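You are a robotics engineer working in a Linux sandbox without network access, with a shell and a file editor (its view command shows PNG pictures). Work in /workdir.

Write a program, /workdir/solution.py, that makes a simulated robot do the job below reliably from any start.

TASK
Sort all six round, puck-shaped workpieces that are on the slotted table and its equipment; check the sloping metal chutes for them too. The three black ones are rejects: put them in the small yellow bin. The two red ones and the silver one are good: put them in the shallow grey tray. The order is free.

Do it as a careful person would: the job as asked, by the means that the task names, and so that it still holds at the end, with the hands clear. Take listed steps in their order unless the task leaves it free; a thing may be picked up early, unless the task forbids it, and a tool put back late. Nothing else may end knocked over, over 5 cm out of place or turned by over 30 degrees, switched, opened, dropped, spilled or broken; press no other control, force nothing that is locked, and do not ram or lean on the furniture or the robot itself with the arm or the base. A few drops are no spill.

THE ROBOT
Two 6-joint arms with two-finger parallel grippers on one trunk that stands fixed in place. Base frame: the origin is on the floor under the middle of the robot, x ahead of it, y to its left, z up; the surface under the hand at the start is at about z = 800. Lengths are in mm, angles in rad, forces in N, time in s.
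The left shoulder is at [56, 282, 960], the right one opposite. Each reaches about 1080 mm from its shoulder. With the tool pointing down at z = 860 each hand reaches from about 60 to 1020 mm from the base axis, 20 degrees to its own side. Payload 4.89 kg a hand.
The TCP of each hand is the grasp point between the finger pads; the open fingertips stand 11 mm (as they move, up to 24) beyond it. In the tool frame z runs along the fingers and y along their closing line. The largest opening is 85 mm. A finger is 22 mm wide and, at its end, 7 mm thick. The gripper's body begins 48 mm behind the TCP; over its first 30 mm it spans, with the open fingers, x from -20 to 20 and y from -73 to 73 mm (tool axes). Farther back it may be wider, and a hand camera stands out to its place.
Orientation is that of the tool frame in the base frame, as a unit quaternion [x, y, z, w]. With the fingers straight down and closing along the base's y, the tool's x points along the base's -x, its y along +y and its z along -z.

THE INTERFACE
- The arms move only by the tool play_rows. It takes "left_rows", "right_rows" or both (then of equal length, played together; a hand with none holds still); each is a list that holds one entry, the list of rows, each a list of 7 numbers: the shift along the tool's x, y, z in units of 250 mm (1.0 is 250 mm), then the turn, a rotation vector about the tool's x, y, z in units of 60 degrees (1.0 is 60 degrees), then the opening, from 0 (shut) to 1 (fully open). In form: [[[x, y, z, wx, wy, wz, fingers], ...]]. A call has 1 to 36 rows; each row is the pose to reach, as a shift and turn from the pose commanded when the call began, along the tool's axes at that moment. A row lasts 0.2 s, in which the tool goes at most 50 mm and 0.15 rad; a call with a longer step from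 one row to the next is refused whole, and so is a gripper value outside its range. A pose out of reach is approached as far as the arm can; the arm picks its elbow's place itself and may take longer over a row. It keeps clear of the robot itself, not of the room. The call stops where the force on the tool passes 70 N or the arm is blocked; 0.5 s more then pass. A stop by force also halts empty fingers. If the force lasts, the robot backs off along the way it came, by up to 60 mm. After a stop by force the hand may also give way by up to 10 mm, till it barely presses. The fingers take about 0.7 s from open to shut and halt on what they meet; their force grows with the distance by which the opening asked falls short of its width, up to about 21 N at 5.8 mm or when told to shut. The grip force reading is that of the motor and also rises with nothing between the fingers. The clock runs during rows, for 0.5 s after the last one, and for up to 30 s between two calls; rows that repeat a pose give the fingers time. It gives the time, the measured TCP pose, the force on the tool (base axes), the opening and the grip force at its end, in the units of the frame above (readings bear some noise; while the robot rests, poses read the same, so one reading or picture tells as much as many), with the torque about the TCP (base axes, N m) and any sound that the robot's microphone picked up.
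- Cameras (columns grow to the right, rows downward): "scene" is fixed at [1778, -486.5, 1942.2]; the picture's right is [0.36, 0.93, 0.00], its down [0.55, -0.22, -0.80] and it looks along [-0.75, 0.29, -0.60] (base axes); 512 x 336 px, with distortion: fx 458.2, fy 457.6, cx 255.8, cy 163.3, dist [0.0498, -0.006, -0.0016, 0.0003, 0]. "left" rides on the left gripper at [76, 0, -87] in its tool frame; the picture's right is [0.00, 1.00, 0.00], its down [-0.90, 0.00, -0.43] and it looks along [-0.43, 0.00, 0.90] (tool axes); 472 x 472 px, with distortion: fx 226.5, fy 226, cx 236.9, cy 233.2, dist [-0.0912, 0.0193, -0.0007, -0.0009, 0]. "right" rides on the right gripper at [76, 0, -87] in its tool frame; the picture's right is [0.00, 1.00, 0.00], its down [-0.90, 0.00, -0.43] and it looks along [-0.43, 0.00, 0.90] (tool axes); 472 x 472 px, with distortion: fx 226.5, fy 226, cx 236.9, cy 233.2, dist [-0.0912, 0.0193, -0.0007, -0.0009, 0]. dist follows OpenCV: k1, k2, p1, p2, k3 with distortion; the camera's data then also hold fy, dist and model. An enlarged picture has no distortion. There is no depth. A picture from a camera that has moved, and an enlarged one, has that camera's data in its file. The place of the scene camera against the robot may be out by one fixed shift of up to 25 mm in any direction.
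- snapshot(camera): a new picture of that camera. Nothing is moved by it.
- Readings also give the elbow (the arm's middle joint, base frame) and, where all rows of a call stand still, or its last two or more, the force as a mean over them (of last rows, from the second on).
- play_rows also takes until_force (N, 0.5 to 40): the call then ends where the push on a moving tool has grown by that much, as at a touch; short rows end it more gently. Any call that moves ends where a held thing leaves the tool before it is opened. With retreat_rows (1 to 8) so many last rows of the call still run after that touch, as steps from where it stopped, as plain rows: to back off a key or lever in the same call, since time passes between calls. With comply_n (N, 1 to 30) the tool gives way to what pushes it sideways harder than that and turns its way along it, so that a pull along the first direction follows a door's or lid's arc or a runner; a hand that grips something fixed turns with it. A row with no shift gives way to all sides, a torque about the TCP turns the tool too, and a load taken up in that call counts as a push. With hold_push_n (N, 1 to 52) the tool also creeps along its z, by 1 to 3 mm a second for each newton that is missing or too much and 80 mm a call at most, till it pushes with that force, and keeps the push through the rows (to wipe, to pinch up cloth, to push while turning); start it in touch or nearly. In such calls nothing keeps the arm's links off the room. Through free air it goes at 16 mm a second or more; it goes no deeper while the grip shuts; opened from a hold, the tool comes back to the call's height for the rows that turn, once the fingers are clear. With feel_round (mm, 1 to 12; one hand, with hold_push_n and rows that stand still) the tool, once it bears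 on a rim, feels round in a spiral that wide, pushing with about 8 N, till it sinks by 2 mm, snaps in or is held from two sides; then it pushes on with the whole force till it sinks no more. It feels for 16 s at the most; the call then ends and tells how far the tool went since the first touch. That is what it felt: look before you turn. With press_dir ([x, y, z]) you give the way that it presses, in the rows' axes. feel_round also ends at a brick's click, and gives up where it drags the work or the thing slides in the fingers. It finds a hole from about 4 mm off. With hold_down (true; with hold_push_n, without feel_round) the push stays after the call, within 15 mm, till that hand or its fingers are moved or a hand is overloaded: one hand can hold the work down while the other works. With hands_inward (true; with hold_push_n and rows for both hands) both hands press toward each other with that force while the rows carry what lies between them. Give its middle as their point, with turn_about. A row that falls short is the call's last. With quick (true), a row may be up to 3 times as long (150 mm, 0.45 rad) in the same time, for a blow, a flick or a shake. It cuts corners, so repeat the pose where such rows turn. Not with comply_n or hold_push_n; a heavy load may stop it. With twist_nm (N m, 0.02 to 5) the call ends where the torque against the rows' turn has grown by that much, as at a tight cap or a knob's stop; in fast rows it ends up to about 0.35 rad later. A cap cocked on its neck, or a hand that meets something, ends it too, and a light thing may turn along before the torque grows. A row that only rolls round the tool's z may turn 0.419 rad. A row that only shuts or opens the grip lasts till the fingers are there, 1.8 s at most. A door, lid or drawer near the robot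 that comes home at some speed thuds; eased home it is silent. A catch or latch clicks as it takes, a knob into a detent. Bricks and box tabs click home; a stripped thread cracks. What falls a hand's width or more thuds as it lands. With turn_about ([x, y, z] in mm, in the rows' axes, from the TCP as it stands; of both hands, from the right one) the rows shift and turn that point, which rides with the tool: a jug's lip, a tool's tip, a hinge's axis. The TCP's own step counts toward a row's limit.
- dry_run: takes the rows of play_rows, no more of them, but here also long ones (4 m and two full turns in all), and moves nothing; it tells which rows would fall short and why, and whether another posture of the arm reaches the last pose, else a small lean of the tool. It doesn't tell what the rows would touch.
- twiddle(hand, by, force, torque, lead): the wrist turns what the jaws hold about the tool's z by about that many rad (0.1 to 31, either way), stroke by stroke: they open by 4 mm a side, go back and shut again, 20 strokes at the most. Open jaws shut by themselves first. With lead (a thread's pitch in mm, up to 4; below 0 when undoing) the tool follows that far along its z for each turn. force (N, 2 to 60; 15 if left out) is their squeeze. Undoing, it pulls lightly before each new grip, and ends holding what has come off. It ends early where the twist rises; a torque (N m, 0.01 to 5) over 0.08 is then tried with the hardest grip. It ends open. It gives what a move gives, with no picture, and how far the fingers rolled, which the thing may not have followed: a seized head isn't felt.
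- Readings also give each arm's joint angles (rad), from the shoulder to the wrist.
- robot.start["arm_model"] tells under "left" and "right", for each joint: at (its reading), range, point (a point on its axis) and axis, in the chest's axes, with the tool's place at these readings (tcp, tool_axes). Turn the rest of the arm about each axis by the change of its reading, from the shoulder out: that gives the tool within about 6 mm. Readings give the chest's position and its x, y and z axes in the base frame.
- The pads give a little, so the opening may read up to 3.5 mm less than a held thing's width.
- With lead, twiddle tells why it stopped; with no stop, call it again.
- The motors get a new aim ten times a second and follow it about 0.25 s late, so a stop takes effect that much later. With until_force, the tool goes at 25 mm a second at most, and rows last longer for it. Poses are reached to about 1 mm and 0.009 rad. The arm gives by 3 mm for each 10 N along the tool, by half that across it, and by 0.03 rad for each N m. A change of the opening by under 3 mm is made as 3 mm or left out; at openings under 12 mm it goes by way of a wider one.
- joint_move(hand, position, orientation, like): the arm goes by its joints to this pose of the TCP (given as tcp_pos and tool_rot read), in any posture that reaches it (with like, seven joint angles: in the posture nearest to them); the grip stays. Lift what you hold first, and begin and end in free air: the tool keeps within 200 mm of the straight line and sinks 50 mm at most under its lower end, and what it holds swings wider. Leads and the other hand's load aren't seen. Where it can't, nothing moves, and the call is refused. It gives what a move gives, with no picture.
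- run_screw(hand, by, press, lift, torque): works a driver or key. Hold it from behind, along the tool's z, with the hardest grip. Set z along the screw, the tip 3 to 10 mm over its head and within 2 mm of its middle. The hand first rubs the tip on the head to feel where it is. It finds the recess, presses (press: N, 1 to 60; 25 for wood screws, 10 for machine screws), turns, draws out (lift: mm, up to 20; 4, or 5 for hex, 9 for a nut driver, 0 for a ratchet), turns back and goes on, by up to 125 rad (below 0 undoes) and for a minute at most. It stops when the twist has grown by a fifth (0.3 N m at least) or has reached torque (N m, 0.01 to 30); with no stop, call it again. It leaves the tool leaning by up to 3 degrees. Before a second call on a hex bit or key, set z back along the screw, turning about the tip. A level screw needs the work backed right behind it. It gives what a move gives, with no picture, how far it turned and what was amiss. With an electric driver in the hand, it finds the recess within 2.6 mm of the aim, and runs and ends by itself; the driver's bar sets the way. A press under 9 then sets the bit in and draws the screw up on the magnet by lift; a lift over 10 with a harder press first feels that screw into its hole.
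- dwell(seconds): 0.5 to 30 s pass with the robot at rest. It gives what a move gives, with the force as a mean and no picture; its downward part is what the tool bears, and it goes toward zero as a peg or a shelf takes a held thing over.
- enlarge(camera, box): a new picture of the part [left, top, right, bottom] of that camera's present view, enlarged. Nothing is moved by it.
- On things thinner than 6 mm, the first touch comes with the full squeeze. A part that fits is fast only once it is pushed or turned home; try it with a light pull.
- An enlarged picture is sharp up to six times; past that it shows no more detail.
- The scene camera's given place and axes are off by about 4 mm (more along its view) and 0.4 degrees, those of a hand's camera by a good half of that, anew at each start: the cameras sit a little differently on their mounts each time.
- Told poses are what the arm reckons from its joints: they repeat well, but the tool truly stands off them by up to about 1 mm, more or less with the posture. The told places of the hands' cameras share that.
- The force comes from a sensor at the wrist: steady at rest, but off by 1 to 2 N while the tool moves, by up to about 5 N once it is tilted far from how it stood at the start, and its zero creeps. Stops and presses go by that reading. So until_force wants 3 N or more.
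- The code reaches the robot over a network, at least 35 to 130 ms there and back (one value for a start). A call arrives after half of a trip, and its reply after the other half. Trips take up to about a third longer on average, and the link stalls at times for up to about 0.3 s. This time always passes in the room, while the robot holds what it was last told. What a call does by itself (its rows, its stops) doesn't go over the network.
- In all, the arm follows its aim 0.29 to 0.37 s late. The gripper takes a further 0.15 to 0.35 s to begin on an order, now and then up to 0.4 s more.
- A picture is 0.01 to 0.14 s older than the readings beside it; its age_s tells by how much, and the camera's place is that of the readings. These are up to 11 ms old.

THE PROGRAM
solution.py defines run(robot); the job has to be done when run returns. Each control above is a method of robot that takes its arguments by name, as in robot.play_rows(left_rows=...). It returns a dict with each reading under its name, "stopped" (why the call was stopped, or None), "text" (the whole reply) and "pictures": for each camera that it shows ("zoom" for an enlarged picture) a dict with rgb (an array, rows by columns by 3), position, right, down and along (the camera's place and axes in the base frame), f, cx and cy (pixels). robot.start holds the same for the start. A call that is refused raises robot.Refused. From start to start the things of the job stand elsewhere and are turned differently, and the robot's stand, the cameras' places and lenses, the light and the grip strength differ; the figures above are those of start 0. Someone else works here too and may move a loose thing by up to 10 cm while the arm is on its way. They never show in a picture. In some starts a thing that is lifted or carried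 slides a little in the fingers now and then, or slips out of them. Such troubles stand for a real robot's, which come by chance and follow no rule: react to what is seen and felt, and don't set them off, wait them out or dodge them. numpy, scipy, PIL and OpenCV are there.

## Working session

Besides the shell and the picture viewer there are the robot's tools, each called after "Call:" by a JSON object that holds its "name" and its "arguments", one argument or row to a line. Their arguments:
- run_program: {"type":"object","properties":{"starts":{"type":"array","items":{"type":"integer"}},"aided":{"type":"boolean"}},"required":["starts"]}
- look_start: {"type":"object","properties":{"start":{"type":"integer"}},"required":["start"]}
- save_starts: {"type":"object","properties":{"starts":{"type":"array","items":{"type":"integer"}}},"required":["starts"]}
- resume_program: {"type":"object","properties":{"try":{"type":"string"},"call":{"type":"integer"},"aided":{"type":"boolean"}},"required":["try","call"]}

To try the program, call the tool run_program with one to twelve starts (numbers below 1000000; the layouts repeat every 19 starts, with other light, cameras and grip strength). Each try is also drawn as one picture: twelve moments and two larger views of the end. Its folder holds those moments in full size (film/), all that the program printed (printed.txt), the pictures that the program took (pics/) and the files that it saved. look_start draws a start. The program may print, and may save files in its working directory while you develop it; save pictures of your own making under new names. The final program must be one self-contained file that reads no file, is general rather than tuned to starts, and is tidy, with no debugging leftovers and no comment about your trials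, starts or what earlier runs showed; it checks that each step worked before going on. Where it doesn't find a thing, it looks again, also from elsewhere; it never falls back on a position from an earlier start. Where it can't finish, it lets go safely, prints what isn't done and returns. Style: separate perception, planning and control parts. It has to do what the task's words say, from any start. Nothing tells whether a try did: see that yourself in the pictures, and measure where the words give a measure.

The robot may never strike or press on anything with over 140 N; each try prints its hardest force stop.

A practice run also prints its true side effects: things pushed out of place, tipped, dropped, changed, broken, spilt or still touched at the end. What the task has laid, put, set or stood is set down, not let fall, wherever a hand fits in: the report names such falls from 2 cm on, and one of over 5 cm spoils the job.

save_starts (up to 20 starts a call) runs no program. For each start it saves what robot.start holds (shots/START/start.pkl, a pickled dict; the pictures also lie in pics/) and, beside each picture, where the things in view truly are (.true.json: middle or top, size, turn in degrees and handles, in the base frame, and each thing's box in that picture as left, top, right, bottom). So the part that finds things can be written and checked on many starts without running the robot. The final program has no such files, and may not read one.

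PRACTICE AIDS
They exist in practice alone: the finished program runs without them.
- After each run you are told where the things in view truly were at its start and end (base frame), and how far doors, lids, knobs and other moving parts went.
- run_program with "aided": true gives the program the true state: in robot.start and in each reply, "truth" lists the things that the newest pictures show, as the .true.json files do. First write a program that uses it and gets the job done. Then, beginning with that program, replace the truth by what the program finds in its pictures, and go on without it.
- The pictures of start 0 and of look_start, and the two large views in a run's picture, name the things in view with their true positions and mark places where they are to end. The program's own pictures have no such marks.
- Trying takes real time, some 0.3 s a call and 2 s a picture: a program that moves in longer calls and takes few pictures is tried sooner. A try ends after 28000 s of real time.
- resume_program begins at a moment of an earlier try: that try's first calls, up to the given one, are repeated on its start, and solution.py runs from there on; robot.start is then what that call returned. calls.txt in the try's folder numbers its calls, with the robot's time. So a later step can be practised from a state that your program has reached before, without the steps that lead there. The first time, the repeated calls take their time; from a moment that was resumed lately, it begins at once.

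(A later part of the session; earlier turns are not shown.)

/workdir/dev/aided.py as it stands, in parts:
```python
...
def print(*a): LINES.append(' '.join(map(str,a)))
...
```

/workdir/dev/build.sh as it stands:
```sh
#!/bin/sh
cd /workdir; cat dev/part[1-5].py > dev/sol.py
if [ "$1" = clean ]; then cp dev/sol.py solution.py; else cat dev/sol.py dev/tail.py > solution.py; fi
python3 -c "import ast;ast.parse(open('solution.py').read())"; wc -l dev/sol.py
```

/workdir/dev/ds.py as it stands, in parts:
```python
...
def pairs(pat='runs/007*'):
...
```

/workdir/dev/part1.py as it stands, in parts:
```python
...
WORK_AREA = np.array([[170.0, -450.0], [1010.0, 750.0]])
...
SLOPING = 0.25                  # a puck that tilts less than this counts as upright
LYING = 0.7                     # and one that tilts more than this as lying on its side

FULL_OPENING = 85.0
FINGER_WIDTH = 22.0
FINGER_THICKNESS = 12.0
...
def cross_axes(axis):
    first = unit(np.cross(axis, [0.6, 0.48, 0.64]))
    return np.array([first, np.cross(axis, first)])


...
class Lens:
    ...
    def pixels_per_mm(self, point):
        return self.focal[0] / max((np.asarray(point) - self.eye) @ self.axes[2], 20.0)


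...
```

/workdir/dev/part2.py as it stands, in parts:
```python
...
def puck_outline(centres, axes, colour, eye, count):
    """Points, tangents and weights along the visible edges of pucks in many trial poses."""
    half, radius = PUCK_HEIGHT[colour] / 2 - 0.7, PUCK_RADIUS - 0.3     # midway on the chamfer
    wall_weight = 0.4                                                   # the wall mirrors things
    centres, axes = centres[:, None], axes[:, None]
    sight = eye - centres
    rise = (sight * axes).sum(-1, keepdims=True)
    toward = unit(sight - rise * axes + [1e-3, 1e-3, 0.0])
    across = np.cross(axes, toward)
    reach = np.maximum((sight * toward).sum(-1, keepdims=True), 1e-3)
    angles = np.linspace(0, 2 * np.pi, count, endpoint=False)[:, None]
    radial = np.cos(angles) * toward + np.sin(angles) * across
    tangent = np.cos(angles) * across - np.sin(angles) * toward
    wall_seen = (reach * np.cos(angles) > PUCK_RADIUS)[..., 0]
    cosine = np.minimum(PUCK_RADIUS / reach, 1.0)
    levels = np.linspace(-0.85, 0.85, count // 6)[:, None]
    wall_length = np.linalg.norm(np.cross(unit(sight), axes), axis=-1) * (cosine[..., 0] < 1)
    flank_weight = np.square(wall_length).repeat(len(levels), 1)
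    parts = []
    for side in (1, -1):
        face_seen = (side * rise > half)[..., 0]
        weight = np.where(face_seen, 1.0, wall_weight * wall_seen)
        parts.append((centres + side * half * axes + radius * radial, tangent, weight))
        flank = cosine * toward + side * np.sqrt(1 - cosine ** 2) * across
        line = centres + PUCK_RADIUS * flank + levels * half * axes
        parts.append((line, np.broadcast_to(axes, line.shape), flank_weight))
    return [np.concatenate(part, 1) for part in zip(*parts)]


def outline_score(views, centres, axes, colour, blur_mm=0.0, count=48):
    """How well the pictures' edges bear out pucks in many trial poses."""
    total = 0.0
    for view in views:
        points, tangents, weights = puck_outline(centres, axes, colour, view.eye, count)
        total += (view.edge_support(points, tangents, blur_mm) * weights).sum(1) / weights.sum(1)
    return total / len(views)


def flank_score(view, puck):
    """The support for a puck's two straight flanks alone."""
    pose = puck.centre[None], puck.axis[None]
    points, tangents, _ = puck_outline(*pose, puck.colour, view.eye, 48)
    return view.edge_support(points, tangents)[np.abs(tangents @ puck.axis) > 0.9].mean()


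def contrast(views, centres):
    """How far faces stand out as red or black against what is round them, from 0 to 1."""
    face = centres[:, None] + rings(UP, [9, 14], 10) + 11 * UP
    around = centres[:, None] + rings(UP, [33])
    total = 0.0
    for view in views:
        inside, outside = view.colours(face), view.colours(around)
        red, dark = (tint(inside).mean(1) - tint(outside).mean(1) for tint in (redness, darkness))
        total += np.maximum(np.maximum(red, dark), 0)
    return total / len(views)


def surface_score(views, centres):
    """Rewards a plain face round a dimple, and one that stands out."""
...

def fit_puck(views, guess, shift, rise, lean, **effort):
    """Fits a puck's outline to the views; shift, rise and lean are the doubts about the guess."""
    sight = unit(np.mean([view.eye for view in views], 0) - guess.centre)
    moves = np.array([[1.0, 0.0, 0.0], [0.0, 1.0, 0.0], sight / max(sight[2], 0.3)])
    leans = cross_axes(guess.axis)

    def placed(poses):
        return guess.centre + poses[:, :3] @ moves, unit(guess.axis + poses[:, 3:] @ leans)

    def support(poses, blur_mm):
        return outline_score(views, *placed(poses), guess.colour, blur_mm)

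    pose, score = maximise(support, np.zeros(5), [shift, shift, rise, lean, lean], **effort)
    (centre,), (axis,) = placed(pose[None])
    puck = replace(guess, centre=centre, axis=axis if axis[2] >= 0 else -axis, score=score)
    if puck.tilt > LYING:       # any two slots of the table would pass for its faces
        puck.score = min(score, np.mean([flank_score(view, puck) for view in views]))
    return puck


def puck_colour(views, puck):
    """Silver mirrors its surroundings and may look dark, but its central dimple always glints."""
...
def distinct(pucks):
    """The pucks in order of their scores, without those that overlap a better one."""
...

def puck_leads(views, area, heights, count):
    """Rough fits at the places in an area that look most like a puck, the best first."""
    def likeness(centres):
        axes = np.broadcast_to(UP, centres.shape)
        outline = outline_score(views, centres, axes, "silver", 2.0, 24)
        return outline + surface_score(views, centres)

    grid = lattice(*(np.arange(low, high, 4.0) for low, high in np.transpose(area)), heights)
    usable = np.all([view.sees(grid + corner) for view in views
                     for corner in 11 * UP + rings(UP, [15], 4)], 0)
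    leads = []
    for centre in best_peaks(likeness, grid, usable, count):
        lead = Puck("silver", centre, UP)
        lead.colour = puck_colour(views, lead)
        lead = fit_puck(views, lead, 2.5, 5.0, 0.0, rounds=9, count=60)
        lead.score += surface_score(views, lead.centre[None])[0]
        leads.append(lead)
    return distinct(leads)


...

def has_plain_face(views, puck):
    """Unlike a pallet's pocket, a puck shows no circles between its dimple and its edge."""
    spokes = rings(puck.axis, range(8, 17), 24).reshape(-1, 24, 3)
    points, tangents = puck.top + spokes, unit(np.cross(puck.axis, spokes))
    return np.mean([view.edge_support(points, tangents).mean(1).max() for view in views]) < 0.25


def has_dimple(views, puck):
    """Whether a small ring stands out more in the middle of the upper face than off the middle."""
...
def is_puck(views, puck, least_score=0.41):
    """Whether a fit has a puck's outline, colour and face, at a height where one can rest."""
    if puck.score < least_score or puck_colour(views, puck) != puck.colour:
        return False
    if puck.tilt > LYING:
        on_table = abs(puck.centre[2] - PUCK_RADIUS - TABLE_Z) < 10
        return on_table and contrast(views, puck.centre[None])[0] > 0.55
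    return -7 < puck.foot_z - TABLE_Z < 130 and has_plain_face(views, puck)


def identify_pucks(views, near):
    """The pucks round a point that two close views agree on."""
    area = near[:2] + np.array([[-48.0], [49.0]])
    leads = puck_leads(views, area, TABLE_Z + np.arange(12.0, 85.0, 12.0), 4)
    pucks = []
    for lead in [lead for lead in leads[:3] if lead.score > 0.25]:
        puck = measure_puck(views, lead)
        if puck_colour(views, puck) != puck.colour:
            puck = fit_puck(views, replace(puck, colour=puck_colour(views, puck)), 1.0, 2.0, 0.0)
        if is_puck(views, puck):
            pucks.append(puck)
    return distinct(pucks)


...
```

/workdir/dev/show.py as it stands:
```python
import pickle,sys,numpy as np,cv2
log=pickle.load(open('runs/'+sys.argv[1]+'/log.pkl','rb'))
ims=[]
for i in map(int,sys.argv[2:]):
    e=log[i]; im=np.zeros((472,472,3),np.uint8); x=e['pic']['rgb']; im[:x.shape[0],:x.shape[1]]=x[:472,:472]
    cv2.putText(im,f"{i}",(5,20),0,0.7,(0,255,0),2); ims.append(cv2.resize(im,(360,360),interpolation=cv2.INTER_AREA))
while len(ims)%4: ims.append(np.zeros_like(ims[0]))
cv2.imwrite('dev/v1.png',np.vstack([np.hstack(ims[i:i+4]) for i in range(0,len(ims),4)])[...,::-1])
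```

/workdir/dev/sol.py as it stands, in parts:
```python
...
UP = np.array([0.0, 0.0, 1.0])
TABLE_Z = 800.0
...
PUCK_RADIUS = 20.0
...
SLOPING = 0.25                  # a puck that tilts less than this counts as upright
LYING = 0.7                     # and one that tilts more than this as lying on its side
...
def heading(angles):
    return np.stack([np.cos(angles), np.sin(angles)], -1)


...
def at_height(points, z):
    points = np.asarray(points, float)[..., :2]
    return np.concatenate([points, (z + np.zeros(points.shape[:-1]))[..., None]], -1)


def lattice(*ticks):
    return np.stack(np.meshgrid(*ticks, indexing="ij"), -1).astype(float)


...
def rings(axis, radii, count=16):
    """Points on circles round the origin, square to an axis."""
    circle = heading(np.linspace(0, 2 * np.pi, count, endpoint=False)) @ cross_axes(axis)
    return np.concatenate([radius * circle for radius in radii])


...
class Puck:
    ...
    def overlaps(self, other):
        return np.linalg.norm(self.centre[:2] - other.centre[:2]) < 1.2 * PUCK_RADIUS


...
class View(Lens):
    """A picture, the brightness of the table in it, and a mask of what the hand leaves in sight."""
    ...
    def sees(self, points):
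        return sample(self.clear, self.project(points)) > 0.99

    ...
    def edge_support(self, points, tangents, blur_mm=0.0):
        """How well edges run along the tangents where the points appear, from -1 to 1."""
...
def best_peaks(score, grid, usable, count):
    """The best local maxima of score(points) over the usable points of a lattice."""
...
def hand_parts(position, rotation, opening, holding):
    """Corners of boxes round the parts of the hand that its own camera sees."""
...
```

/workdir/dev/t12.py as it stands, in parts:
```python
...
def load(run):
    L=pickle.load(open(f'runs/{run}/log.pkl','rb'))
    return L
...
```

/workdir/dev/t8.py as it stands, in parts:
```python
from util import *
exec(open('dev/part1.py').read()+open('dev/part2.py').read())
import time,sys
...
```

```bash
cd /workdir; python3 - <<'E'
def sub(f,a,b):
    s=open(f).read(); assert s.count(a)==1,(f,a,s.count(a)); open(f,'w').write(s.replace(a,b))
f='dev/part2.py'
s=open(f).read()
a=s.index('def puck_leads('); b=s.index('def has_plain_face')
s=s[:a]+'''def search_grid(views, area, spacing, third, centres):
    """A lattice over an area and a third measure, and where on it all views would see a puck."""
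    grid = lattice(*(np.arange(low, high, spacing) for low, high in np.transpose(area)), third)
    return grid, np.all([view.sees(centres(grid) + corner) for view in views
                         for corner in 11 * UP + rings(UP, [15], 4)], 0)


def puck_leads(views, area, heights, count):
    """Rough fits at the places in an area that look most like a standing puck, the best first."""
    def likeness(centres):
        axes = np.broadcast_to(UP, centres.shape)
        outline = outline_score(views, centres, axes, "silver", 2.0, 24)
        return outline + surface_score(views, centres)

    grid = lattice(*(np.arange(low, high, 4.0) for low, high in np.transpose(area)), heights)
    leads = []
    for centre in best_peaks(likeness, grid, in_sight(views, grid), count):
        lead = Puck("silver", centre, UP)
        lead.colour = puck_colour(views, lead)
        lead = fit_puck(views, lead, 2.5, 5.0, 0.0, rounds=9, count=60)
        lead.score += surface_score(views, lead.centre[None])[0]
        leads.append(lead)
    return distinct(leads)


def lying_pucks(views, area, count):
    """The pucks that lie on their sides in an area, among so many likely places."""
    def placed(poses):
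        return at_height(poses, TABLE_Z + PUCK_RADIUS + 1), at_height(heading(poses[..., 2]), 0.0)

    def likeness(poses):
        centres, axes = placed(poses)
        outline = outline_score(views, centres, axes, "silver", 2.0, 24)
        return outline + 0.5 * wall_score(views, centres, axes)

    grid = lattice(*(np.arange(low, high, 5.0) for low, high in np.transpose(area)),
                   np.radians(np.arange(0, 180, 18)))
    pucks = []
    for pose in best_peaks(likeness, grid, in_sight(views, placed(grid)[0]), count):
        puck = Puck("silver", *placed(pose))
        for shift, lean in ((2.5, 0.1), (1.0, 0.04)):
            puck.colour = puck_colour(views, puck)
            puck = fit_puck(views, puck, shift, 0.7, lean, rounds=10, count=80)
        if puck.tilt > LYING and is_puck(views, puck):
            pucks.append(puck)
    return distinct(pucks)


def measure_puck(views, lead):
    """Fits a lead as an upright puck and, unless that is clearly right, on a slope."""
    upright = fit_puck(views, lead, 2.0, 5.0, 0.0)
    if upright.score >= 0.66:
        return upright
    trials = [fit_puck(views, replace(lead, axis=np.cos(0.5) * UP + np.sin(0.5) * way),
                       3.0, 8.0, 0.15, rounds=10, count=80) for way in rings(UP, [1.0], 7)]
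    sloping = fit_puck(views, max(trials, key=lambda puck: puck.score), 1.0, 3.0, 0.08)
    better = sloping.tilt > SLOPING and sloping.score > upright.score + 0.04
    return sloping if better and is_puck(views, sloping) else upright


'''+s[b:]
a=s.index('def search_grid('); b=s.index('def puck_leads(')
s=s[:a]+'''def in_sight(views, centres):
    return np.all([view.sees(centres + corner) for view in views
                   for corner in 11 * UP + rings(UP, [15], 4)], 0)


'''+s[b:]
open(f,'w').write(s)
sub(f,'''def fit_puck(views''','''def wall_score(views, centres, axes):
    """Rewards the wall of a lying puck: it stands out, or its lights and shades run lengthwise."""
    levels, angles = lattice([-2.5, 0.0, 2.5], np.linspace(-0.7, 0.7, 9)).reshape(-1, 2).T[..., None]
    lengthwise = axes[:, None]
    radial = np.cos(angles) * UP + np.sin(angles) * np.cross(lengthwise, UP)
    wall = centres[:, None] + levels * lengthwise + PUCK_RADIUS * radial
    sheen = np.mean([view.edge_support(wall, lengthwise).mean(1) for view in views], 0)
    return np.maximum(sheen, 0.5 * contrast(views, centres))


def fit_puck(views''')
sub(f,'''        return on_table and contrast(views, puck.centre[None])[0] > 0.55''','''        return on_table and wall_score(views, puck.centre[None], puck.axis[None])[0] > 0.2''')
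sub(f,'''    pucks = []
    for lead in [lead''','''    pucks = lying_pucks(views, area, 3)
    for lead in [lead''')
E
sh dev/build.sh; cat > dev/t31.py <<'E'
"""identify_pucks over all logged pairs, against the truth"""
import pickle,sys,time,numpy as np
sys.path.insert(0,'dev')
from sol import *
from multiprocessing import Pool
def mk(e): return View(e['pic'],e['white'],hand_parts(e['p'],e['R'],e['w'],e['holding']))
P=pickle.load(open(sys.argv[1],'rb'))
def work(n):
    c=P[n]; V=[mk(e) for e in c['ents']]
    F=identify_pucks(V,c['place'])
    return [(f,wall_score(V,f.centre[None],f.axis[None])[0] if f.tilt>LYING else has_dimple(V,f)) for f in F]
if __name__=='__main__':
    with Pool(2) as pool: R=pool.map(work,range(len(P)),4)
    st={}
    for n,(c,F) in enumerate(zip(P,R)):
        for f,x in F:
            m=[t for t in c['T'] if np.linalg.norm(np.array(t[1])-f.centre)<12 and t[0]==f.colour and abs(min(t[2],180-t[2])-np.degrees(f.tilt))<15]
            if not m: print('FALSE',n,c['run'][5:],f.colour,f.centre.round(),f't{np.degrees(f.tilt):.0f} s{f.score:.2f}',x,[t for t in c['T'] if np.linalg.norm(np.array(t[1])-f.centre)<40])
            elif f.tilt>LYING: st.setdefault(f.colour,[]).append((f.score,x,np.linalg.norm((np.array(m[0][1])-f.centre)[:2]),f.centre[2]-m[0][1][2]))
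            elif x==(m[0][2]>150): print('DIMPLE',n,f.colour,m[0],x)
        for t in c['T']:
            if np.abs(np.array(t[1])-c['place'])[:2].max()<35 and not any(np.linalg.norm(np.array(t[1])-f.centre)<12 for f,_ in F): print('MISS',n,c['run'][5:],t,c['place'])
    for k,a in st.items(): print(k,len(a),np.min(a,0).round(2),np.median(a,0).round(2),np.max(a,0).round(2))
E
time python3 dev/t31.py dev/pairs.pkl
```

```text
1304 dev/sol.py
MISS 6 021_start22 ('black', (619.0, 26.0, 820.0), 90) [627.   30.2 808.5]
MISS 11 021_start22 ('black', (619.0, 26.0, 820.0), 90) [627.   30.2 808.5]
MISS 38 021_start26 ('black', (365.0, 477.0, 820.0), 90) [369.1 489.5 808.5]
MISS 40 021_start26 ('silver', (321.0, 115.0, 820.0), 90) [329.9 109.6 809.6]
MISS 65 021_start26 ('black', (365.0, 477.0, 820.0), 90) [369.1 489.5 808.5]
MISS 126 021_start48 ('silver', (524.0, -9.0, 820.0), 90) [530.5  -9.1 809.6]
MISS 132 021_start48 ('silver', (524.0, -9.0, 820.0), 90) [530.5  -9.1 809.6]
FALSE 162 021_start48 silver [552. 217. 904.] t32 s0.44 False []
DIMPLE 187 red ('red', (361.0, 96.0, 812.0), 0) False
red 9 [ 0.56  0.47  0.31 -2.32] [ 0.58  0.48  1.41 -0.71] [0.66 0.49 2.59 0.97]
black 12 [ 0.43  0.24  0.53 -1.54] [0.52 0.34 1.72 0.37] [0.6  0.44 3.69 2.12]
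silver 4 [ 0.56  0.36  0.22 -0.05] [0.57 0.39 1.46 0.52] [0.62 0.44 2.78 1.43]
real	5m41.415s
user	10m47.491s
sys	0m20.315s
```

```bash
cd /workdir; cat > dev/t32.py <<'E'
import pickle,sys,time,numpy as np
sys.path.insert(0,'dev')
import sol
from sol import *
def mk(e): return View(e['pic'],e['white'],hand_parts(e['p'],e['R'],e['w'],e['holding']))
P=pickle.load(open('dev/pairs.pkl','rb'))
keep={n:P[n] for n in (5,6,11,13,21,27,29,36,37,38,40,54,65,67,69,71,78,79,80,83,93,113,115,117,119,126,130,132,139,175,187,225,226,227,228)}
pickle.dump(keep,open('dev/lypairs.pkl','wb'))
ip=sol.is_puck
def is_puck2(V,p,*a):
    print('   ',p.colour,p.centre.round(),f'h{np.degrees(np.arctan2(p.axis[1],p.axis[0]))%180:.0f} t{np.degrees(p.tilt):.0f} s{p.score:.2f} o{outline_score(V,p.centre[None],p.axis[None],p.colour)[0]:.2f} w{wall_score(V,p.centre[None],p.axis[None])[0]:.2f}'); return ip(V,p,*a)
sol.is_puck=is_puck2
for n in (6,38,40,126):
    c=P[n]; V=[mk(e) for e in c['ents']]; print(n,[t for t in c['T'] if t[2]==90])
    lying_pucks(V,c['place'][:2]+np.array([[-48.],[49.]]),3)
sol.is_puck=ip
c=P[187]; V=[mk(e) for e in c['ents']]; print(c['place'],c['run'],c['ids'])
for p in identify_pucks(V,c['place']): print(p.colour,p.centre,p.score,has_dimple(V,p))
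E
python3 dev/t32.py; python3 dev/show.py 010_start8 $(python3 -c "
import pickle;print(*pickle.load(open('dev/lypairs.pkl','rb'))[187]['ids'])")
```

```text
6 [('red', (328.0, 102.0, 820.0), 90), ('black', (619.0, 26.0, 820.0), 90)]
    silver [608.  22. 822.] h180 t82 s0.11 o0.58 w0.34
    silver [608.  22. 821.] h180 t82 s0.13 o0.58 w0.33
    silver [664. -12. 819.] h0 t74 s0.15 o0.56 w0.03
38 [('silver', (321.0, 115.0, 820.0), 90), ('red', (645.0, -55.0, 820.0), 90), ('black', (365.0, 477.0, 820.0), 90)]
    black [365. 475. 818.] h72 t82 s0.41 o0.41 w0.32
    silver [362. 493. 821.] h165 t83 s0.15 o0.24 w0.15
    silver [365. 473. 822.] h169 t65 s0.23 o0.23 w0.28
40 [('silver', (321.0, 115.0, 820.0), 90), ('red', (645.0, -55.0, 820.0), 90), ('black', (365.0, 477.0, 820.0), 90)]
    silver [316. 113. 822.] h175 t82 s0.24 o0.41 w0.36
    silver [315. 104. 823.] h174 t82 s0.13 o0.36 w0.33
    silver [318. 160. 820.] h180 t81 s0.42 o0.66 w0.15
126 [('silver', (524.0, -9.0, 820.0), 90)]
    silver [520.  -3. 821.] h7 t81 s0.32 o0.48 w0.32
    silver [518. -12. 821.] h180 t81 s0.33 o0.60 w0.49
    silver [489.  -9. 821.] h180 t85 s-0.03 o0.59 w0.03
[279.2  37.  811.4] runs/010_start8 [20, 21]
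red [278.77497328  38.84067849 811.97322595] 0.7151480569605911 False
silver [313.87547931   8.23788619 812.42700936] 0.5296815302065082 True
red [360.76630485  95.2144441  811.2887747 ] 0.5223430904618018 False
```

View /workdir/dev/v1.png

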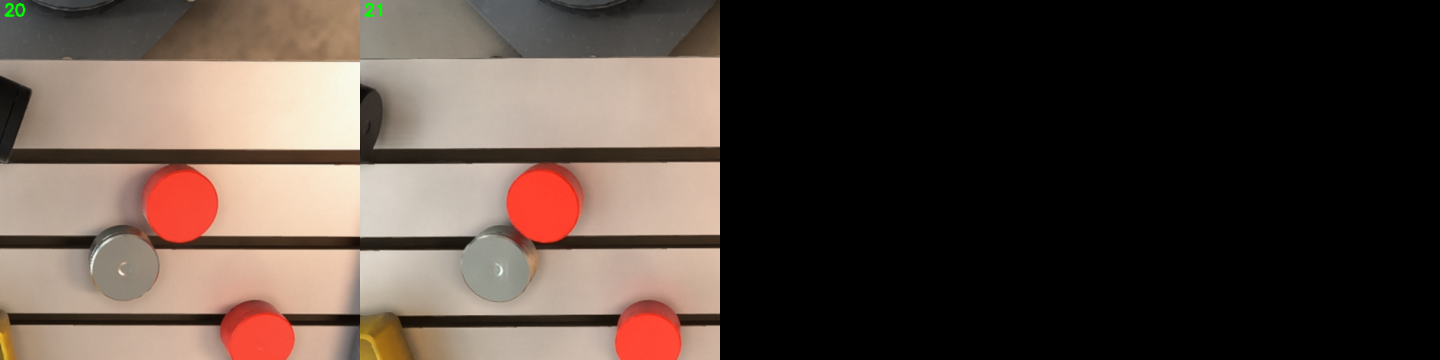

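```bash
cd /workdir; python3 - <<'E'
def sub(f,a,b):
    s=open(f).read(); assert s.count(a)==1,(f,a,s.count(a)); open(f,'w').write(s.replace(a,b))
f='dev/part2.py'
sub(f,'''"""Points, tangents and weights along the visible edges of pucks in many trial poses."""''','''"""Points, tangents and weights along two rims, then two flanks, of pucks in many poses."""''')
sub(f,'    parts = []\n','    rims, flanks = [], []\n')
sub(f,'parts.append((centres + side','rims.append((centres + side')
sub(f,'parts.append((line','flanks.append((line')
sub(f,'zip(*parts)]','zip(*rims, *flanks)]')
s=open(f).read()
a=s.index('def outline_score('); b=s.index('def contrast(')
s=s[:a]+'''def outline_score(views, centres, axes, colour, blur_mm=0.0, count=48):
    """How well the pictures' edges bear out pucks in many trial poses.

    Any two slots of the table would pass for the rims of a lying puck, so its flanks must show too.
    """
    whole = flanks = 0.0
    for view in views:
        points, tangents, weights = puck_outline(centres, axes, colour, view.eye, count)
        support = view.edge_support(points, tangents, blur_mm)
        whole += (support * weights).sum(1) / weights.sum(1)
        flanks += support[:, 2 * count:].mean(1)
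    lying = np.abs(axes[:, 2]) < np.cos(LYING)
    return np.where(lying, np.minimum(whole, flanks), whole) / len(views)


'''+s[b:]
open(f,'w').write(s)
sub(f,'''    puck = replace(guess, centre=centre, axis=axis if axis[2] >= 0 else -axis, score=score)
    if puck.tilt > LYING:       # any two slots of the table would pass for its faces
        puck.score = min(score, np.mean([flank_score(view, puck) for view in views]))
    return puck
''','''    return replace(guess, centre=centre, axis=axis if axis[2] >= 0 else -axis, score=score)
''')
E
sh dev/build.sh; cat > dev/t33.py <<'E'
import pickle,sys,time,numpy as np
sys.path.insert(0,'dev')
import sol
from sol import *
def mk(e): return View(e['pic'],e['white'],hand_parts(e['p'],e['R'],e['w'],e['holding']))
P=pickle.load(open('dev/lypairs.pkl','rb'))
for n,c in P.items():
    V=[mk(e) for e in c['ents']]; t0=time.time()
    F=lying_pucks(V,c['place'][:2]+np.array([[-48.],[49.]]),3)
    T=[t for t in c['T'] if 50<t[2]<130 and np.abs(np.array(t[1])-c['place'])[:2].max()<60]
    print(n,[(t[0],t[1]) for t in T],*[f'{p.colour} {p.centre.round()} h{np.degrees(np.arctan2(p.axis[1],p.axis[0]))%180:.0f} t{np.degrees(p.tilt):.0f} s{p.score:.2f} w{wall_score(V,p.centre[None],p.axis[None])[0]:.2f}' for p in F],f'{time.time()-t0:.1f}s')
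E
python3 dev/t33.py
```

```text
1300 dev/sol.py
5 [('red', (328.0, 102.0, 820.0))] red [327. 101. 820.] h51 t89 s0.58 w0.47 0.9s
6 [('black', (619.0, 26.0, 820.0))] black [617.  25. 821.] h17 t90 s0.51 w0.26 0.7s
11 [('black', (619.0, 26.0, 820.0))] black [617.  25. 820.] h17 t90 s0.56 w0.27 0.7s
13 [('black', (619.0, 26.0, 820.0))] black [617.  26. 821.] h17 t88 s0.56 w0.26 0.7s
21 [('black', (619.0, 26.0, 820.0))] black [617.  25. 821.] h18 t88 s0.60 w0.24 0.7s
27 [('red', (328.0, 102.0, 820.0))] red [327. 101. 820.] h52 t90 s0.57 w0.47 0.7s
29 [('red', (325.0, 103.0, 820.0))] red [324. 102. 821.] h52 t90 s0.56 w0.47 0.7s
36 [('red', (645.0, -55.0, 820.0))] red [645. -55. 819.] h68 t88 s0.61 w0.48 0.7s
37 [('silver', (321.0, 115.0, 820.0))] silver [321. 115. 821.] h163 t88 s0.56 w0.36 0.7s
38 [('black', (365.0, 477.0, 820.0))] 0.7s
40 [('silver', (321.0, 115.0, 820.0))] silver [321. 115. 821.] h163 t88 s0.53 w0.36 0.7s
54 [('black', (365.0, 477.0, 820.0))] black [365. 478. 820.] h71 t88 s0.51 w0.28 0.7s
65 [('black', (365.0, 477.0, 820.0))] 0.7s
67 [('black', (284.0, 614.0, 820.0))] black [283. 613. 819.] h146 t89 s0.42 w0.32 0.7s
69 [('red', (645.0, -55.0, 820.0))] red [645. -55. 819.] h68 t88 s0.66 w0.48 0.7s
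71 [('red', (649.0, -56.0, 820.0))] red [648. -56. 820.] h68 t88 s0.58 w0.48 0.7s
78 [('black', (519.0, -88.0, 820.0))] black [516. -87. 821.] h0 t82 s0.55 w0.34 0.7s
79 [('red', (284.0, 137.0, 820.0))] red [287. 137. 818.] h112 t88 s0.57 w0.49 0.7s
80 [('silver', (581.0, -31.0, 820.0))] silver [581. -30. 821.] h163 t89 s0.57 w0.40 0.7s
83 [('silver', (581.0, -31.0, 820.0))] silver [584. -30. 820.] h163 t89 s0.58 w0.38 0.7s
93 [('silver', (581.0, -31.0, 820.0)), ('black', (519.0, -88.0, 820.0))] silver [581. -30. 820.] h163 t88 s0.62 w0.44 0.7s
113 [('red', (284.0, 137.0, 820.0))] red [286. 137. 818.] h112 t88 s0.60 w0.48 0.7s
115 [('red', (283.0, 126.0, 820.0))] red [285. 127. 819.] h144 t89 s0.60 w0.47 0.7s
117 [('black', (519.0, -88.0, 820.0))] black [518. -87. 821.] h1 t88 s0.59 w0.30 0.7s
119 [('black', (501.0, -90.0, 820.0))] black [500. -89. 822.] h180 t88 s0.58 w0.40 0.9s
126 [('silver', (524.0, -9.0, 820.0))] silver [519.  -9. 820.] h1 t85 s0.44 w0.43 1.0s
130 [('black', (605.0, -79.0, 821.0))] black [605. -79. 819.] h69 t84 s0.52 w0.44 0.8s
132 [('silver', (524.0, -9.0, 820.0))] silver [522.  -5. 815.] h4 t80 s0.45 w0.32 0.8s
139 [('silver', (524.0, -9.0, 820.0))] 0.8s
175 [('silver', (524.0, -9.0, 820.0))] silver [526. -12. 823.] h179 t80 s0.44 w0.22 0.8s
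187 [] 0.8s
225 [('black', (234.0, -60.0, 820.0))] black [235. -61. 820.] h69 t88 s0.51 w0.37 0.7s
226 [('black', (234.0, -60.0, 820.0))] black [234. -62. 821.] h68 t88 s0.46 w0.36 0.7s
227 [('black', (234.0, -60.0, 820.0))] black [235. -62. 819.] h68 t90 s0.50 w0.36 0.7s
228 [('black', (234.0, -60.0, 820.0))] black [234. -63. 820.] h68 t79 s0.43 w0.34 0.8s
```

```bash
cd /workdir; python3 - <<'E'
def sub(f,a,b):
    s=open(f).read(); assert s.count(a)==1,(f,a,s.count(a)); open(f,'w').write(s.replace(a,b))
f='dev/part2.py'
sub(f,'''    leans = cross_axes(guess.axis)
''','''    leans = cross_axes(guess.axis) * [1, 1, guess.tilt < LYING]     # a lying puck stays level
''')
sub(f,'''        for shift, lean in ((2.5, 0.1), (1.0, 0.04)):
            puck.colour = puck_colour(views, puck)
            puck = fit_puck(views, puck, shift, 0.7, lean, rounds=10, count=80)
        if puck.tilt > LYING and is_puck(views, puck):
            pucks.append(puck)
''','''        for shift, lean in ((2.5, 0.12), (1.0, 0.05)):
            puck.colour = puck_colour(views, puck)
            puck = fit_puck(views, puck, shift, 2.0 * (len(views) > 1), lean, rounds=12, count=120)
        if is_puck(views, puck):
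            pucks.append(puck)
''')
E
sh dev/build.sh; python3 dev/t33.py | cut -c1-150
```

```text
1300 dev/sol.py
5 [('red', (328.0, 102.0, 820.0))] red [327. 101. 820.] h52 t90 s0.57 w0.47 1.0s
6 [('black', (619.0, 26.0, 820.0))] black [617.  25. 821.] h17 t90 s0.50 w0.26 1.0s
11 [('black', (619.0, 26.0, 820.0))] black [617.  25. 820.] h17 t90 s0.56 w0.27 1.0s
13 [('black', (619.0, 26.0, 820.0))] black [617.  25. 820.] h18 t90 s0.53 w0.28 1.0s
21 [('black', (619.0, 26.0, 820.0))] black [617.  25. 820.] h18 t90 s0.55 w0.25 0.9s
27 [('red', (328.0, 102.0, 820.0))] red [327. 101. 820.] h52 t90 s0.56 w0.47 0.9s
29 [('red', (325.0, 103.0, 820.0))] red [324. 102. 821.] h51 t90 s0.55 w0.47 0.9s
36 [('red', (645.0, -55.0, 820.0))] red [645. -55. 816.] h69 t90 s0.58 w0.49 1.0s
37 [('silver', (321.0, 115.0, 820.0))] silver [321. 115. 821.] h164 t90 s0.51 w0.36 1.0s
38 [('black', (365.0, 477.0, 820.0))] black [367. 478. 815.] h71 t90 s0.57 w0.35 0.9s
40 [('silver', (321.0, 115.0, 820.0))] silver [321. 115. 821.] h164 t90 s0.47 w0.36 0.9s
54 [('black', (365.0, 477.0, 820.0))] black [365. 477. 824.] h71 t90 s0.48 w0.28 0.9s
65 [('black', (365.0, 477.0, 820.0))] black [367. 478. 815.] h71 t90 s0.55 w0.34 0.9s
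67 [('black', (284.0, 614.0, 820.0))] black [284. 615. 818.] h145 t90 s0.54 w0.34 0.9s
69 [('red', (645.0, -55.0, 820.0))] red [645. -55. 816.] h68 t90 s0.58 w0.49 0.9s
71 [('red', (649.0, -56.0, 820.0))] red [649. -56. 817.] h69 t90 s0.55 w0.48 0.9s
78 [('black', (519.0, -88.0, 820.0))] black [518. -87. 820.] h1 t90 s0.50 w0.34 0.9s
79 [('red', (284.0, 137.0, 820.0))] red [287. 137. 815.] h112 t90 s0.59 w0.48 0.9s
80 [('silver', (581.0, -31.0, 820.0))] silver [580. -29. 822.] h164 t90 s0.49 w0.40 0.9s
83 [('silver', (581.0, -31.0, 820.0))] silver [583. -30. 820.] h164 t90 s0.54 w0.38 0.9s
93 [('silver', (581.0, -31.0, 820.0)), ('black', (519.0, -88.0, 820.0))] silver [580. -29. 820.] h162 t90 s0.52 w0.44 0.9s
113 [('red', (284.0, 137.0, 820.0))] red [287. 137. 813.] h112 t90 s0.59 w0.47 0.9s
115 [('red', (283.0, 126.0, 820.0))] red [286. 126. 818.] h146 t90 s0.55 w0.47 0.9s
117 [('black', (519.0, -88.0, 820.0))] black [518. -87. 820.] h1 t90 s0.52 w0.34 0.9s
119 [('black', (501.0, -90.0, 820.0))] black [499. -89. 821.] h180 t90 s0.51 w0.42 1.0s
126 [('silver', (524.0, -9.0, 820.0))] silver [524.  -9. 821.] h2 t90 s0.55 w0.40 1.0s
130 [('black', (605.0, -79.0, 821.0))] 1.0s
132 [('silver', (524.0, -9.0, 820.0))] silver [524.  -8. 819.] h180 t90 s0.52 w0.40 1.0s
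139 [('silver', (524.0, -9.0, 820.0))] 1.0s
175 [('silver', (524.0, -9.0, 820.0))] silver [523. -12. 828.] h1 t90 s0.46 w0.51 1.0s
187 [] 0.9s
225 [('black', (234.0, -60.0, 820.0))] black [235. -61. 814.] h68 t90 s0.53 w0.38 0.9s
226 [('black', (234.0, -60.0, 820.0))] black [235. -61. 813.] h69 t90 s0.54 w0.37 0.9s
227 [('black', (234.0, -60.0, 820.0))] black [235. -61. 814.] h69 t90 s0.54 w0.38 0.9s
228 [('black', (234.0, -60.0, 820.0))] black [235. -61. 812.] h69 t90 s0.54 w0.38 0.9s
```

```bash
cd /workdir; python3 - <<'E'
def sub(f,a,b):
    s=open(f).read(); assert s.count(a)==1,(f,a,s.count(a)); open(f,'w').write(s.replace(a,b))
f='dev/part2.py'
sub(f,'''    leans = cross_axes(guess.axis) * [1, 1, guess.tilt < LYING]     # a lying puck stays level
''','''    leans = cross_axes(guess.axis) * [1.0, 1.0, 0.3 if guess.tilt > LYING else 1.0]
''')
sub(f,'''            puck = fit_puck(views, puck, shift, 2.0 * (len(views) > 1), lean, rounds=12, count=120)
''','''            puck = fit_puck(views, puck, shift, 2.0, lean, rounds=12, count=120)
        puck.centre = at_height(puck.centre, LYING_Z)
''')
sub(f,'at_height(poses, TABLE_Z + PUCK_RADIUS + 1), at','at_height(poses, LYING_Z), at')
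sub(f,'''        on_table = abs(puck.centre[2] - PUCK_RADIUS - TABLE_Z) < 10
        return on_table and wall_score''','''        return wall_score''')
sub(f,'better = sloping.tilt > SLOPING and sloping.score','better = SLOPING < sloping.tilt < LYING and sloping.score')
sub('dev/part1.py','''lying on its side

''','''lying on its side
LYING_Z = TABLE_Z + PUCK_RADIUS + 1

''')
E
sh dev/build.sh; python3 dev/t33.py | cut -c1-150 | awk 'NR<4 || /^(38|40|54|65|78|117|126|130|132|139|175|225|228) /'
cat > dev/t34.py <<'E'
"""lying_pucks on scan views"""
import pickle,sys,time,re,numpy as np
sys.path.insert(0,'dev')
from sol import *
from multiprocessing import Pool
def mk(e): return View(e['pic'],e['white'],hand_parts(e['p'],e['R'],e['w'],e['holding']))
def work(e):
    v=mk(e); t0=time.time(); F=lying_pucks([v],WORK_AREA,4); dt=time.time()-t0
    T=[t for t in e['truth'] or [] if 'work' in t['name']]
    out=[]
    for p in F:
        m=[t for t in T if np.linalg.norm(np.array(t['centre'][:2])-p.centre[:2])<20]
        out.append(f"{'ok' if m and 50<m[0]['tilt']<130 else 'UPRIGHT' if m else 'FALSE'} {p.colour} {p.centre.round()[:2]} s{p.score:.2f} w{wall_score([v],p.centre[None],p.axis[None])[0]:.2f}")
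    for t in T:
        c=np.array(t['centre'],float)
        if 50<t['tilt']<130 and in_sight([v],c[None])[0] and not any(np.linalg.norm((c-p.centre)[:2])<20 for p in F): out.append(f"MISS {t['name'][:3]} {c} ppm{v.pixels_per_mm(c):.1f}")
    return e['tag'],out,dt
if __name__=='__main__':
  for r in sys.argv[1:]:
    L=pickle.load(open(r+'/log.pkl','rb'))
    E=[e for e in L if abs(e['pic']['f']-405)<25 and 'dist' not in e['pic'] or False]
    idx=[i+k for i,e in enumerate(L) if 'dist' in e['pic'] and not e['holding'] and i+2<len(L) and 'dist' not in L[i+1]['pic'] and np.allclose(L[i+2]['p'],e['p']) for k in (1,2)]
    with Pool(2) as pool: R=pool.map(work,[L[i] for i in idx][:44])
    print(r,len(R),'mean s',np.mean([x[2] for x in R]).round(1))
    for tag,out,_ in R:
        if out: print('  ',tag,'; '.join(out))
E
python3 dev/t34.py runs/021_start26 runs/021_start34 runs/021_start48 | cut -c1-200
```

```text
1301 dev/sol.py
5 [('red', (328.0, 102.0, 820.0))] red [327. 101. 821.] h51 t89 s0.58 w0.47 1.1s
6 [('black', (619.0, 26.0, 820.0))] black [617.  25. 821.] h17 t90 s0.51 w0.26 1.0s
11 [('black', (619.0, 26.0, 820.0))] black [617.  25. 821.] h17 t90 s0.56 w0.27 1.0s
38 [('black', (365.0, 477.0, 820.0))] black [367. 478. 821.] h71 t90 s0.57 w0.29 1.0s
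40 [('silver', (321.0, 115.0, 820.0))] silver [321. 115. 821.] h163 t89 s0.52 w0.36 1.0s
54 [('black', (365.0, 477.0, 820.0))] black [366. 479. 821.] h72 t89 s0.53 w0.26 1.0s
65 [('black', (365.0, 477.0, 820.0))] black [367. 478. 821.] h71 t90 s0.56 w0.29 1.0s
78 [('black', (519.0, -88.0, 820.0))] black [516. -87. 821.] h0 t81 s0.55 w0.34 1.0s
117 [('black', (519.0, -88.0, 820.0))] black [518. -87. 821.] h1 t88 s0.59 w0.30 0.9s
126 [('silver', (524.0, -9.0, 820.0))] silver [524.  -9. 821.] h1 t89 s0.57 w0.39 1.1s
130 [('black', (605.0, -79.0, 821.0))] black [605. -79. 821.] h69 t84 s0.52 w0.44 0.9s
132 [('silver', (524.0, -9.0, 820.0))] silver [524.  -8. 821.] h180 t89 s0.53 w0.39 0.9s
139 [('silver', (524.0, -9.0, 820.0))] 0.9s
175 [('silver', (524.0, -9.0, 820.0))] silver [523. -12. 821.] h1 t90 s0.47 w0.53 0.9s
225 [('black', (234.0, -60.0, 820.0))] black [235. -61. 821.] h69 t90 s0.54 w0.36 0.9s
228 [('black', (234.0, -60.0, 820.0))] black [235. -61. 821.] h69 t90 s0.54 w0.35 1.0s
runs/021_start26 42 mean s 2.7
   1 UPRIGHT red [484. 163.] s0.51 w0.39; UPRIGHT red [328.  96.] s0.41 w0.24
   2 UPRIGHT black [487. 277.] s0.45 w0.35
   4 FALSE silver [ 539. -131.] s0.45 w0.36
   5 UPRIGHT red [482. 165.] s0.52 w0.35
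   7 UPRIGHT red [327. 101.] s0.55 w0.43; UPRIGHT red [484. 163.] s0.50 w0.41
   8 UPRIGHT black [483. 276.] s0.59 w0.20
   18 FALSE silver [ 540. -132.] s0.43 w0.36
   19 UPRIGHT red [481. 164.] s0.50 w0.39
   22 FALSE silver [ 955. -127.] s0.68 w0.48; FALSE silver [ 776. -141.] s0.55 w0.21
   50 UPRIGHT black [503. -50.] s0.52 w0.33; ok silver [321. 114.] s0.51 w0.41; FALSE black [434. -44.] s0.48 w0.23
   51 ok black [366. 482.] s0.69 w0.34; ok silver [321. 116.] s0.49 w0.40
   53 UPRIGHT black [448. -53.] s0.42 w0.36; MISS sil [321. 115. 820.] ppm1.0
   54 ok black [367. 482.] s0.66 w0.28
   56 UPRIGHT black [507. -52.] s0.73 w0.29; UPRIGHT black [438. -55.] s0.43 w0.28
   57 ok silver [321. 114.] s0.49 w0.41
   59 ok silver [322. 114.] s0.50 w0.30; UPRIGHT black [450. -56.] s0.41 w0.44
   60 UPRIGHT red [351. 227.] s0.46 w0.46; MISS bla [365. 477. 820.] ppm1.0; MISS sil [321. 115. 820.] ppm1.0
   62 FALSE silver [ 539. -131.] s0.45 w0.31
   63 UPRIGHT black [508. -49.] s0.68 w0.28; UPRIGHT red [356. 235.] s0.54 w0.44; UPRIGHT black [448. -59.] s0.41 w0.45; MISS sil [321. 115. 820.] ppm1.1
   65 MISS sil [321. 115. 820.] ppm1.1
   66 FALSE silver [370. 433.] s0.63 w0.39; MISS bla [365. 477. 820.] ppm1.0
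   68 ok red [647. -59.] s0.63 w0.39
   73 ok silver [321. 115.] s0.61 w0.43; UPRIGHT red [355. 236.] s0.55 w0.50
   74 MISS bla [365. 477. 820.] ppm1.0
   77 UPRIGHT black [499. -52.] s0.45 w0.43; MISS sil [321. 115. 820.] ppm1.2
   79 ok black [365. 478.] s0.66 w0.37; UPRIGHT red [355. 236.] s0.56 w0.50
   80 ok black [365. 478.] s0.66 w0.37; FALSE silver [571. 622.] s0.44 w0.29
   82 FALSE silver [ 744. -128.] s0.68 w0.22
   83 FALSE silver [ 771. -127.] s0.69 w0.44; ok red [646. -55.] s0.66 w0.48
   105 ok red [644. -56.] s0.65 w0.49; FALSE silver [528. -95.] s0.47 w0.27
   119 ok red [643. -56.] s0.72 w0.50; FALSE silver [ 777. -127.] s0.45 w0.55
   129 ok red [644. -56.] s0.60 w0.43
   137 FALSE silver [ 930. -128.] s0.68 w0.35; ok red [642. -58.] s0.58 w0.45
   138 ok red [644. -57.] s0.65 w0.44
runs/021_start34 44 mean s 3.0
   1 UPRIGHT red [368. 137.] s0.50 w0.33
   5 UPRIGHT silver [461. 223.] s0.54 w0.25; UPRIGHT red [374. 121.] s0.53 w0.46
   7 UPRIGHT red [377. 139.] s0.47 w0.33; UPRIGHT red [378. 112.] s0.42 w0.22
   19 UPRIGHT silver [462. 224.] s0.57 w0.33
   21 FALSE silver [ 884. -176.] s0.70 w0.31; FALSE silver [ 921. -175.] s0.68 w0.21
   22 FALSE silver [ 899. -175.] s0.72 w0.22; FALSE silver [ 863. -176.] s0.68 w0.28
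   46 FALSE silver [ 881. -176.] s0.65 w0.27; FALSE silver [ 857. -171.] s0.43 w0.22
   47 ok silver [581. -30.] s0.63 w0.43; FALSE black [573. 196.] s0.50 w0.30; UPRIGHT black [758. -95.] s0.48 w0.35
   57 ok black [518. -88.] s0.50 w0.34; MISS sil [581. -31. 820.] ppm1.1
   58 ok silver [581. -33.] s0.45 w0.23
   60 ok silver [584. -31.] s0.69 w0.39; UPRIGHT black [ 403. -215.] s0.50 w0.43; FALSE silver [ 515. -131.] s0.49 w0.54; MISS bla [519. -88. 820.] ppm1.1
   61 FALSE silver [520.  84.] s0.42 w0.27
   63 FALSE silver [ 846. -177.] s0.67 w0.30; FALSE silver [ 818. -176.] s0.65 w0.32
   64 ok black [518. -86.] s0.59 w0.40; ok silver [581. -29.] s0.57 w0.34
   66 FALSE silver [ 701. -177.] s0.67 w0.32; FALSE silver [ 784. -176.] s0.66 w0.27; FALSE silver [ 754. -175.] s0.64 w0.26
   67 FALSE silver [ 700. -177.] s0.69 w0.32; FALSE silver [ 757. -176.] s0.69 w0.31; MISS bla [519. -88. 820.] ppm1.2; MISS sil [581. -31. 820.] ppm1.1
   69 ok silver [584. -32.] s0.63 w0.33; MISS bla [519. -88. 820.] ppm1.2
   76 ok black [520. -87.] s0.55 w0.39; UPRIGHT black [ 402. -223.] s0.46 w0.36
   77 ok red [284. 136.] s0.68 w0.46; FALSE silver [289. 172.] s0.61 w0.44; ok black [522. -87.] s0.54 w0.41
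   82 ok black [520. -85.] s0.54 w0.35; MISS sil [581. -31. 820.] ppm0.9
   87 ok silver [582. -31.] s0.56 w0.22
   89 FALSE silver [ 883. -176.] s0.70 w0.30
   90 FALSE silver [ 844. -176.] s0.68 w0.30; FALSE silver [ 896. -175.] s0.67 w0.22
   98 FALSE silver [ 918. -175.] s0.63 w0.25
   107 ok red [286. 137.] s0.61 w0.43; FALSE silver [ 468. -214.] s0.56 w0.22; FALSE silver [ 330. -124.] s0.46 w0.36
   108 ok red [286. 138.] s0.66 w0.45; UPRIGHT red [343. 375.] s0.58 w0.50
   113 FALSE silver [864. 488.] s0.44 w0.29; FALSE silver [831. 468.] s0.44 w0.27
   136 ok red [286. 137.] s0.68 w0.50; MISS bla [519. -88. 820.] ppm0.9
   143 ok red [286. 137.] s0.73 w0.50
   152 UPRIGHT red [341. 371.] s0.48 w0.44
runs/021_start48 44 mean s 3.1
   1 UPRIGHT red [438.   6.] s0.55 w0.28; UPRIGHT red [321. 222.] s0.51 w0.47
   4 FALSE silver [ 516. -124.] s0.57 w0.38
   5 UPRIGHT red [328. 226.] s0.53 w0.34; FALSE silver [370. 240.] s0.46 w0.26; UPRIGHT red [447.  13.] s0.43 w0.24
   7 UPRIGHT red [437.   7.] s0.56 w0.29; UPRIGHT red [334. 223.] s0.45 w0.42
   18 FALSE silver [ 534. -127.] s0.62 w0.26
   19 UPRIGHT red [328. 223.] s0.52 w0.39; UPRIGHT black [426. 199.] s0.48 w0.24; FALSE silver [370. 243.] s0.45 w0.31; FALSE silver [291. 247.] s0.43 w0.51
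   21 UPRIGHT black [ 826. -172.] s0.54 w0.31
   22 FALSE silver [ 723. -176.] s0.58 w0.27; UPRIGHT black [ 825. -171.] s0.50 w0.32
   58 ok silver [520. -12.] s0.59 w0.48; UPRIGHT black [619. -80.] s0.48 w0.21
   59 ok silver [521.  -3.] s0.61 w0.44
   61 ok silver [525. -10.] s0.66 w0.29; UPRIGHT black [610. -76.] s0.48 w0.37
   64 FALSE silver [ 699. -127.] s0.70 w0.36; FALSE silver [ 734. -127.] s0.70 w0.25; FALSE silver [ 786. -127.] s0.67 w0.34; FALSE silver [ 759. -127.] s0.67 w0.35
   65 FALSE silver [ 785. -128.] s0.68 w0.31; ok silver [529. -12.] s0.54 w0.30
   67 FALSE silver [ 512. -123.] s0.52 w0.40
   68 FALSE silver [ 511. -124.] s0.48 w0.36; UPRIGHT red [295. 183.] s0.45 w0.35; MISS sil [524.  -9. 820.] ppm0.9
   70 ok silver [523.  -4.] s0.68 w0.35
   73 FALSE silver [ 737. -127.] s0.68 w0.26; FALSE silver [ 784. -126.] s0.66 w0.21
   74 MISS sil [524.  -9. 820.] ppm1.2
   82 FALSE silver [ 595. -257.] s0.53 w0.22
   83 ok silver [515. -23.] s0.43 w0.22
   87 UPRIGHT black [285.   2.] s0.43 w0.22; FALSE silver [ 195. -195.] s0.41 w0.49
   88 UPRIGHT red [343. 471.] s0.57 w0.44
   96 FALSE silver [ 686. -436.] s0.46 w0.20; FALSE silver [ 731. -225.] s0.45 w0.29
   97 ok silver [524.  -7.] s0.49 w0.43; FALSE silver [ 732. -225.] s0.48 w0.32
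   108 FALSE silver [ 821. -123.] s0.68 w0.26; FALSE silver [ 863. -128.] s0.65 w0.35
   109 FALSE silver [ 923. -127.] s0.65 w0.30
   115 UPRIGHT red [292. 173.] s0.47 w0.34; MISS sil [524.  -9. 820.] ppm0.9
   131 FALSE silver [ 809. -144.] s0.58 w0.38
   132 FALSE silver [863. 538.] s0.43 w0.23
   134 UPRIGHT red [294. 178.] s0.51 w0.37
   139 UPRIGHT red [292. 178.] s0.54 w0.29
   148 ok silver [523.  -8.] s0.48 w0.33
   149 UPRIGHT red [342. 469.] s0.55 w0.50; FALSE silver [321. 272.] s0.50 w0.21
```

```bash
cd /workdir; python3 - <<'E'
def sub(f,a,b):
    s=open(f).read(); assert s.count(a)==1,(f,a,s.count(a)); open(f,'w').write(s.replace(a,b))
sub('dev/part2.py','    pucks = lying_pucks(views, area, 3)\n','    pucks = []\n')
E
sh dev/build.sh; cat > dev/t35.py <<'E'
import pickle,sys,time,numpy as np
sys.path.insert(0,'dev')
from sol import *
from multiprocessing import Pool
def mk(e): return View(e['pic'],e['white'],hand_parts(e['p'],e['R'],e['w'],e['holding']))
P=pickle.load(open('dev/pairs.pkl','rb'))
def work(n):
    c=P[n]; V=[mk(e) for e in c['ents']]
    Ly=lying_pucks(V,c['place'][:2]+np.array([[-48.],[49.]]),3)
    return [(p,wall_score(V,p.centre[None],p.axis[None])[0]) for p in Ly],identify_pucks(V,c['place']) if Ly else []
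if __name__=='__main__':
    with Pool(2) as pool: R=pool.map(work,range(len(P)),4)
    nt=0
    for n,(c,(Ly,F)) in enumerate(zip(P,R)):
        for p,w in Ly:
            m=[t for t in c['T'] if np.linalg.norm((np.array(t[1])-p.centre)[:2])<24]
            ok=m and 50<m[0][2]<130; st=[f'{f.colour} t{np.degrees(f.tilt):.0f} s{f.score:.2f}' for f in F if f.overlaps(p)]
            nt+=bool(ok)
            if not ok or st: print('ok' if ok else 'FALSE',n,c['run'][5:],p.colour,p.centre.round()[:2],f's{p.score:.2f} w{w:.2f}',m,st)
    print(nt)
E
time python3 dev/t35.py
```

```text
1301 dev/sol.py
FALSE 55 021_start26 silver [ 448. -337.] s0.42 w0.22 [] []
FALSE 59 021_start26 silver [ 754. -127.] s0.42 w0.23 [] []
FALSE 62 021_start26 silver [ 753. -127.] s0.44 w0.22 [] []
FALSE 197 010_start8 silver [ 577. -361.] s0.43 w0.23 [] []
33
real	3m10.662s
user	5m35.511s
sys	0m29.770s
```

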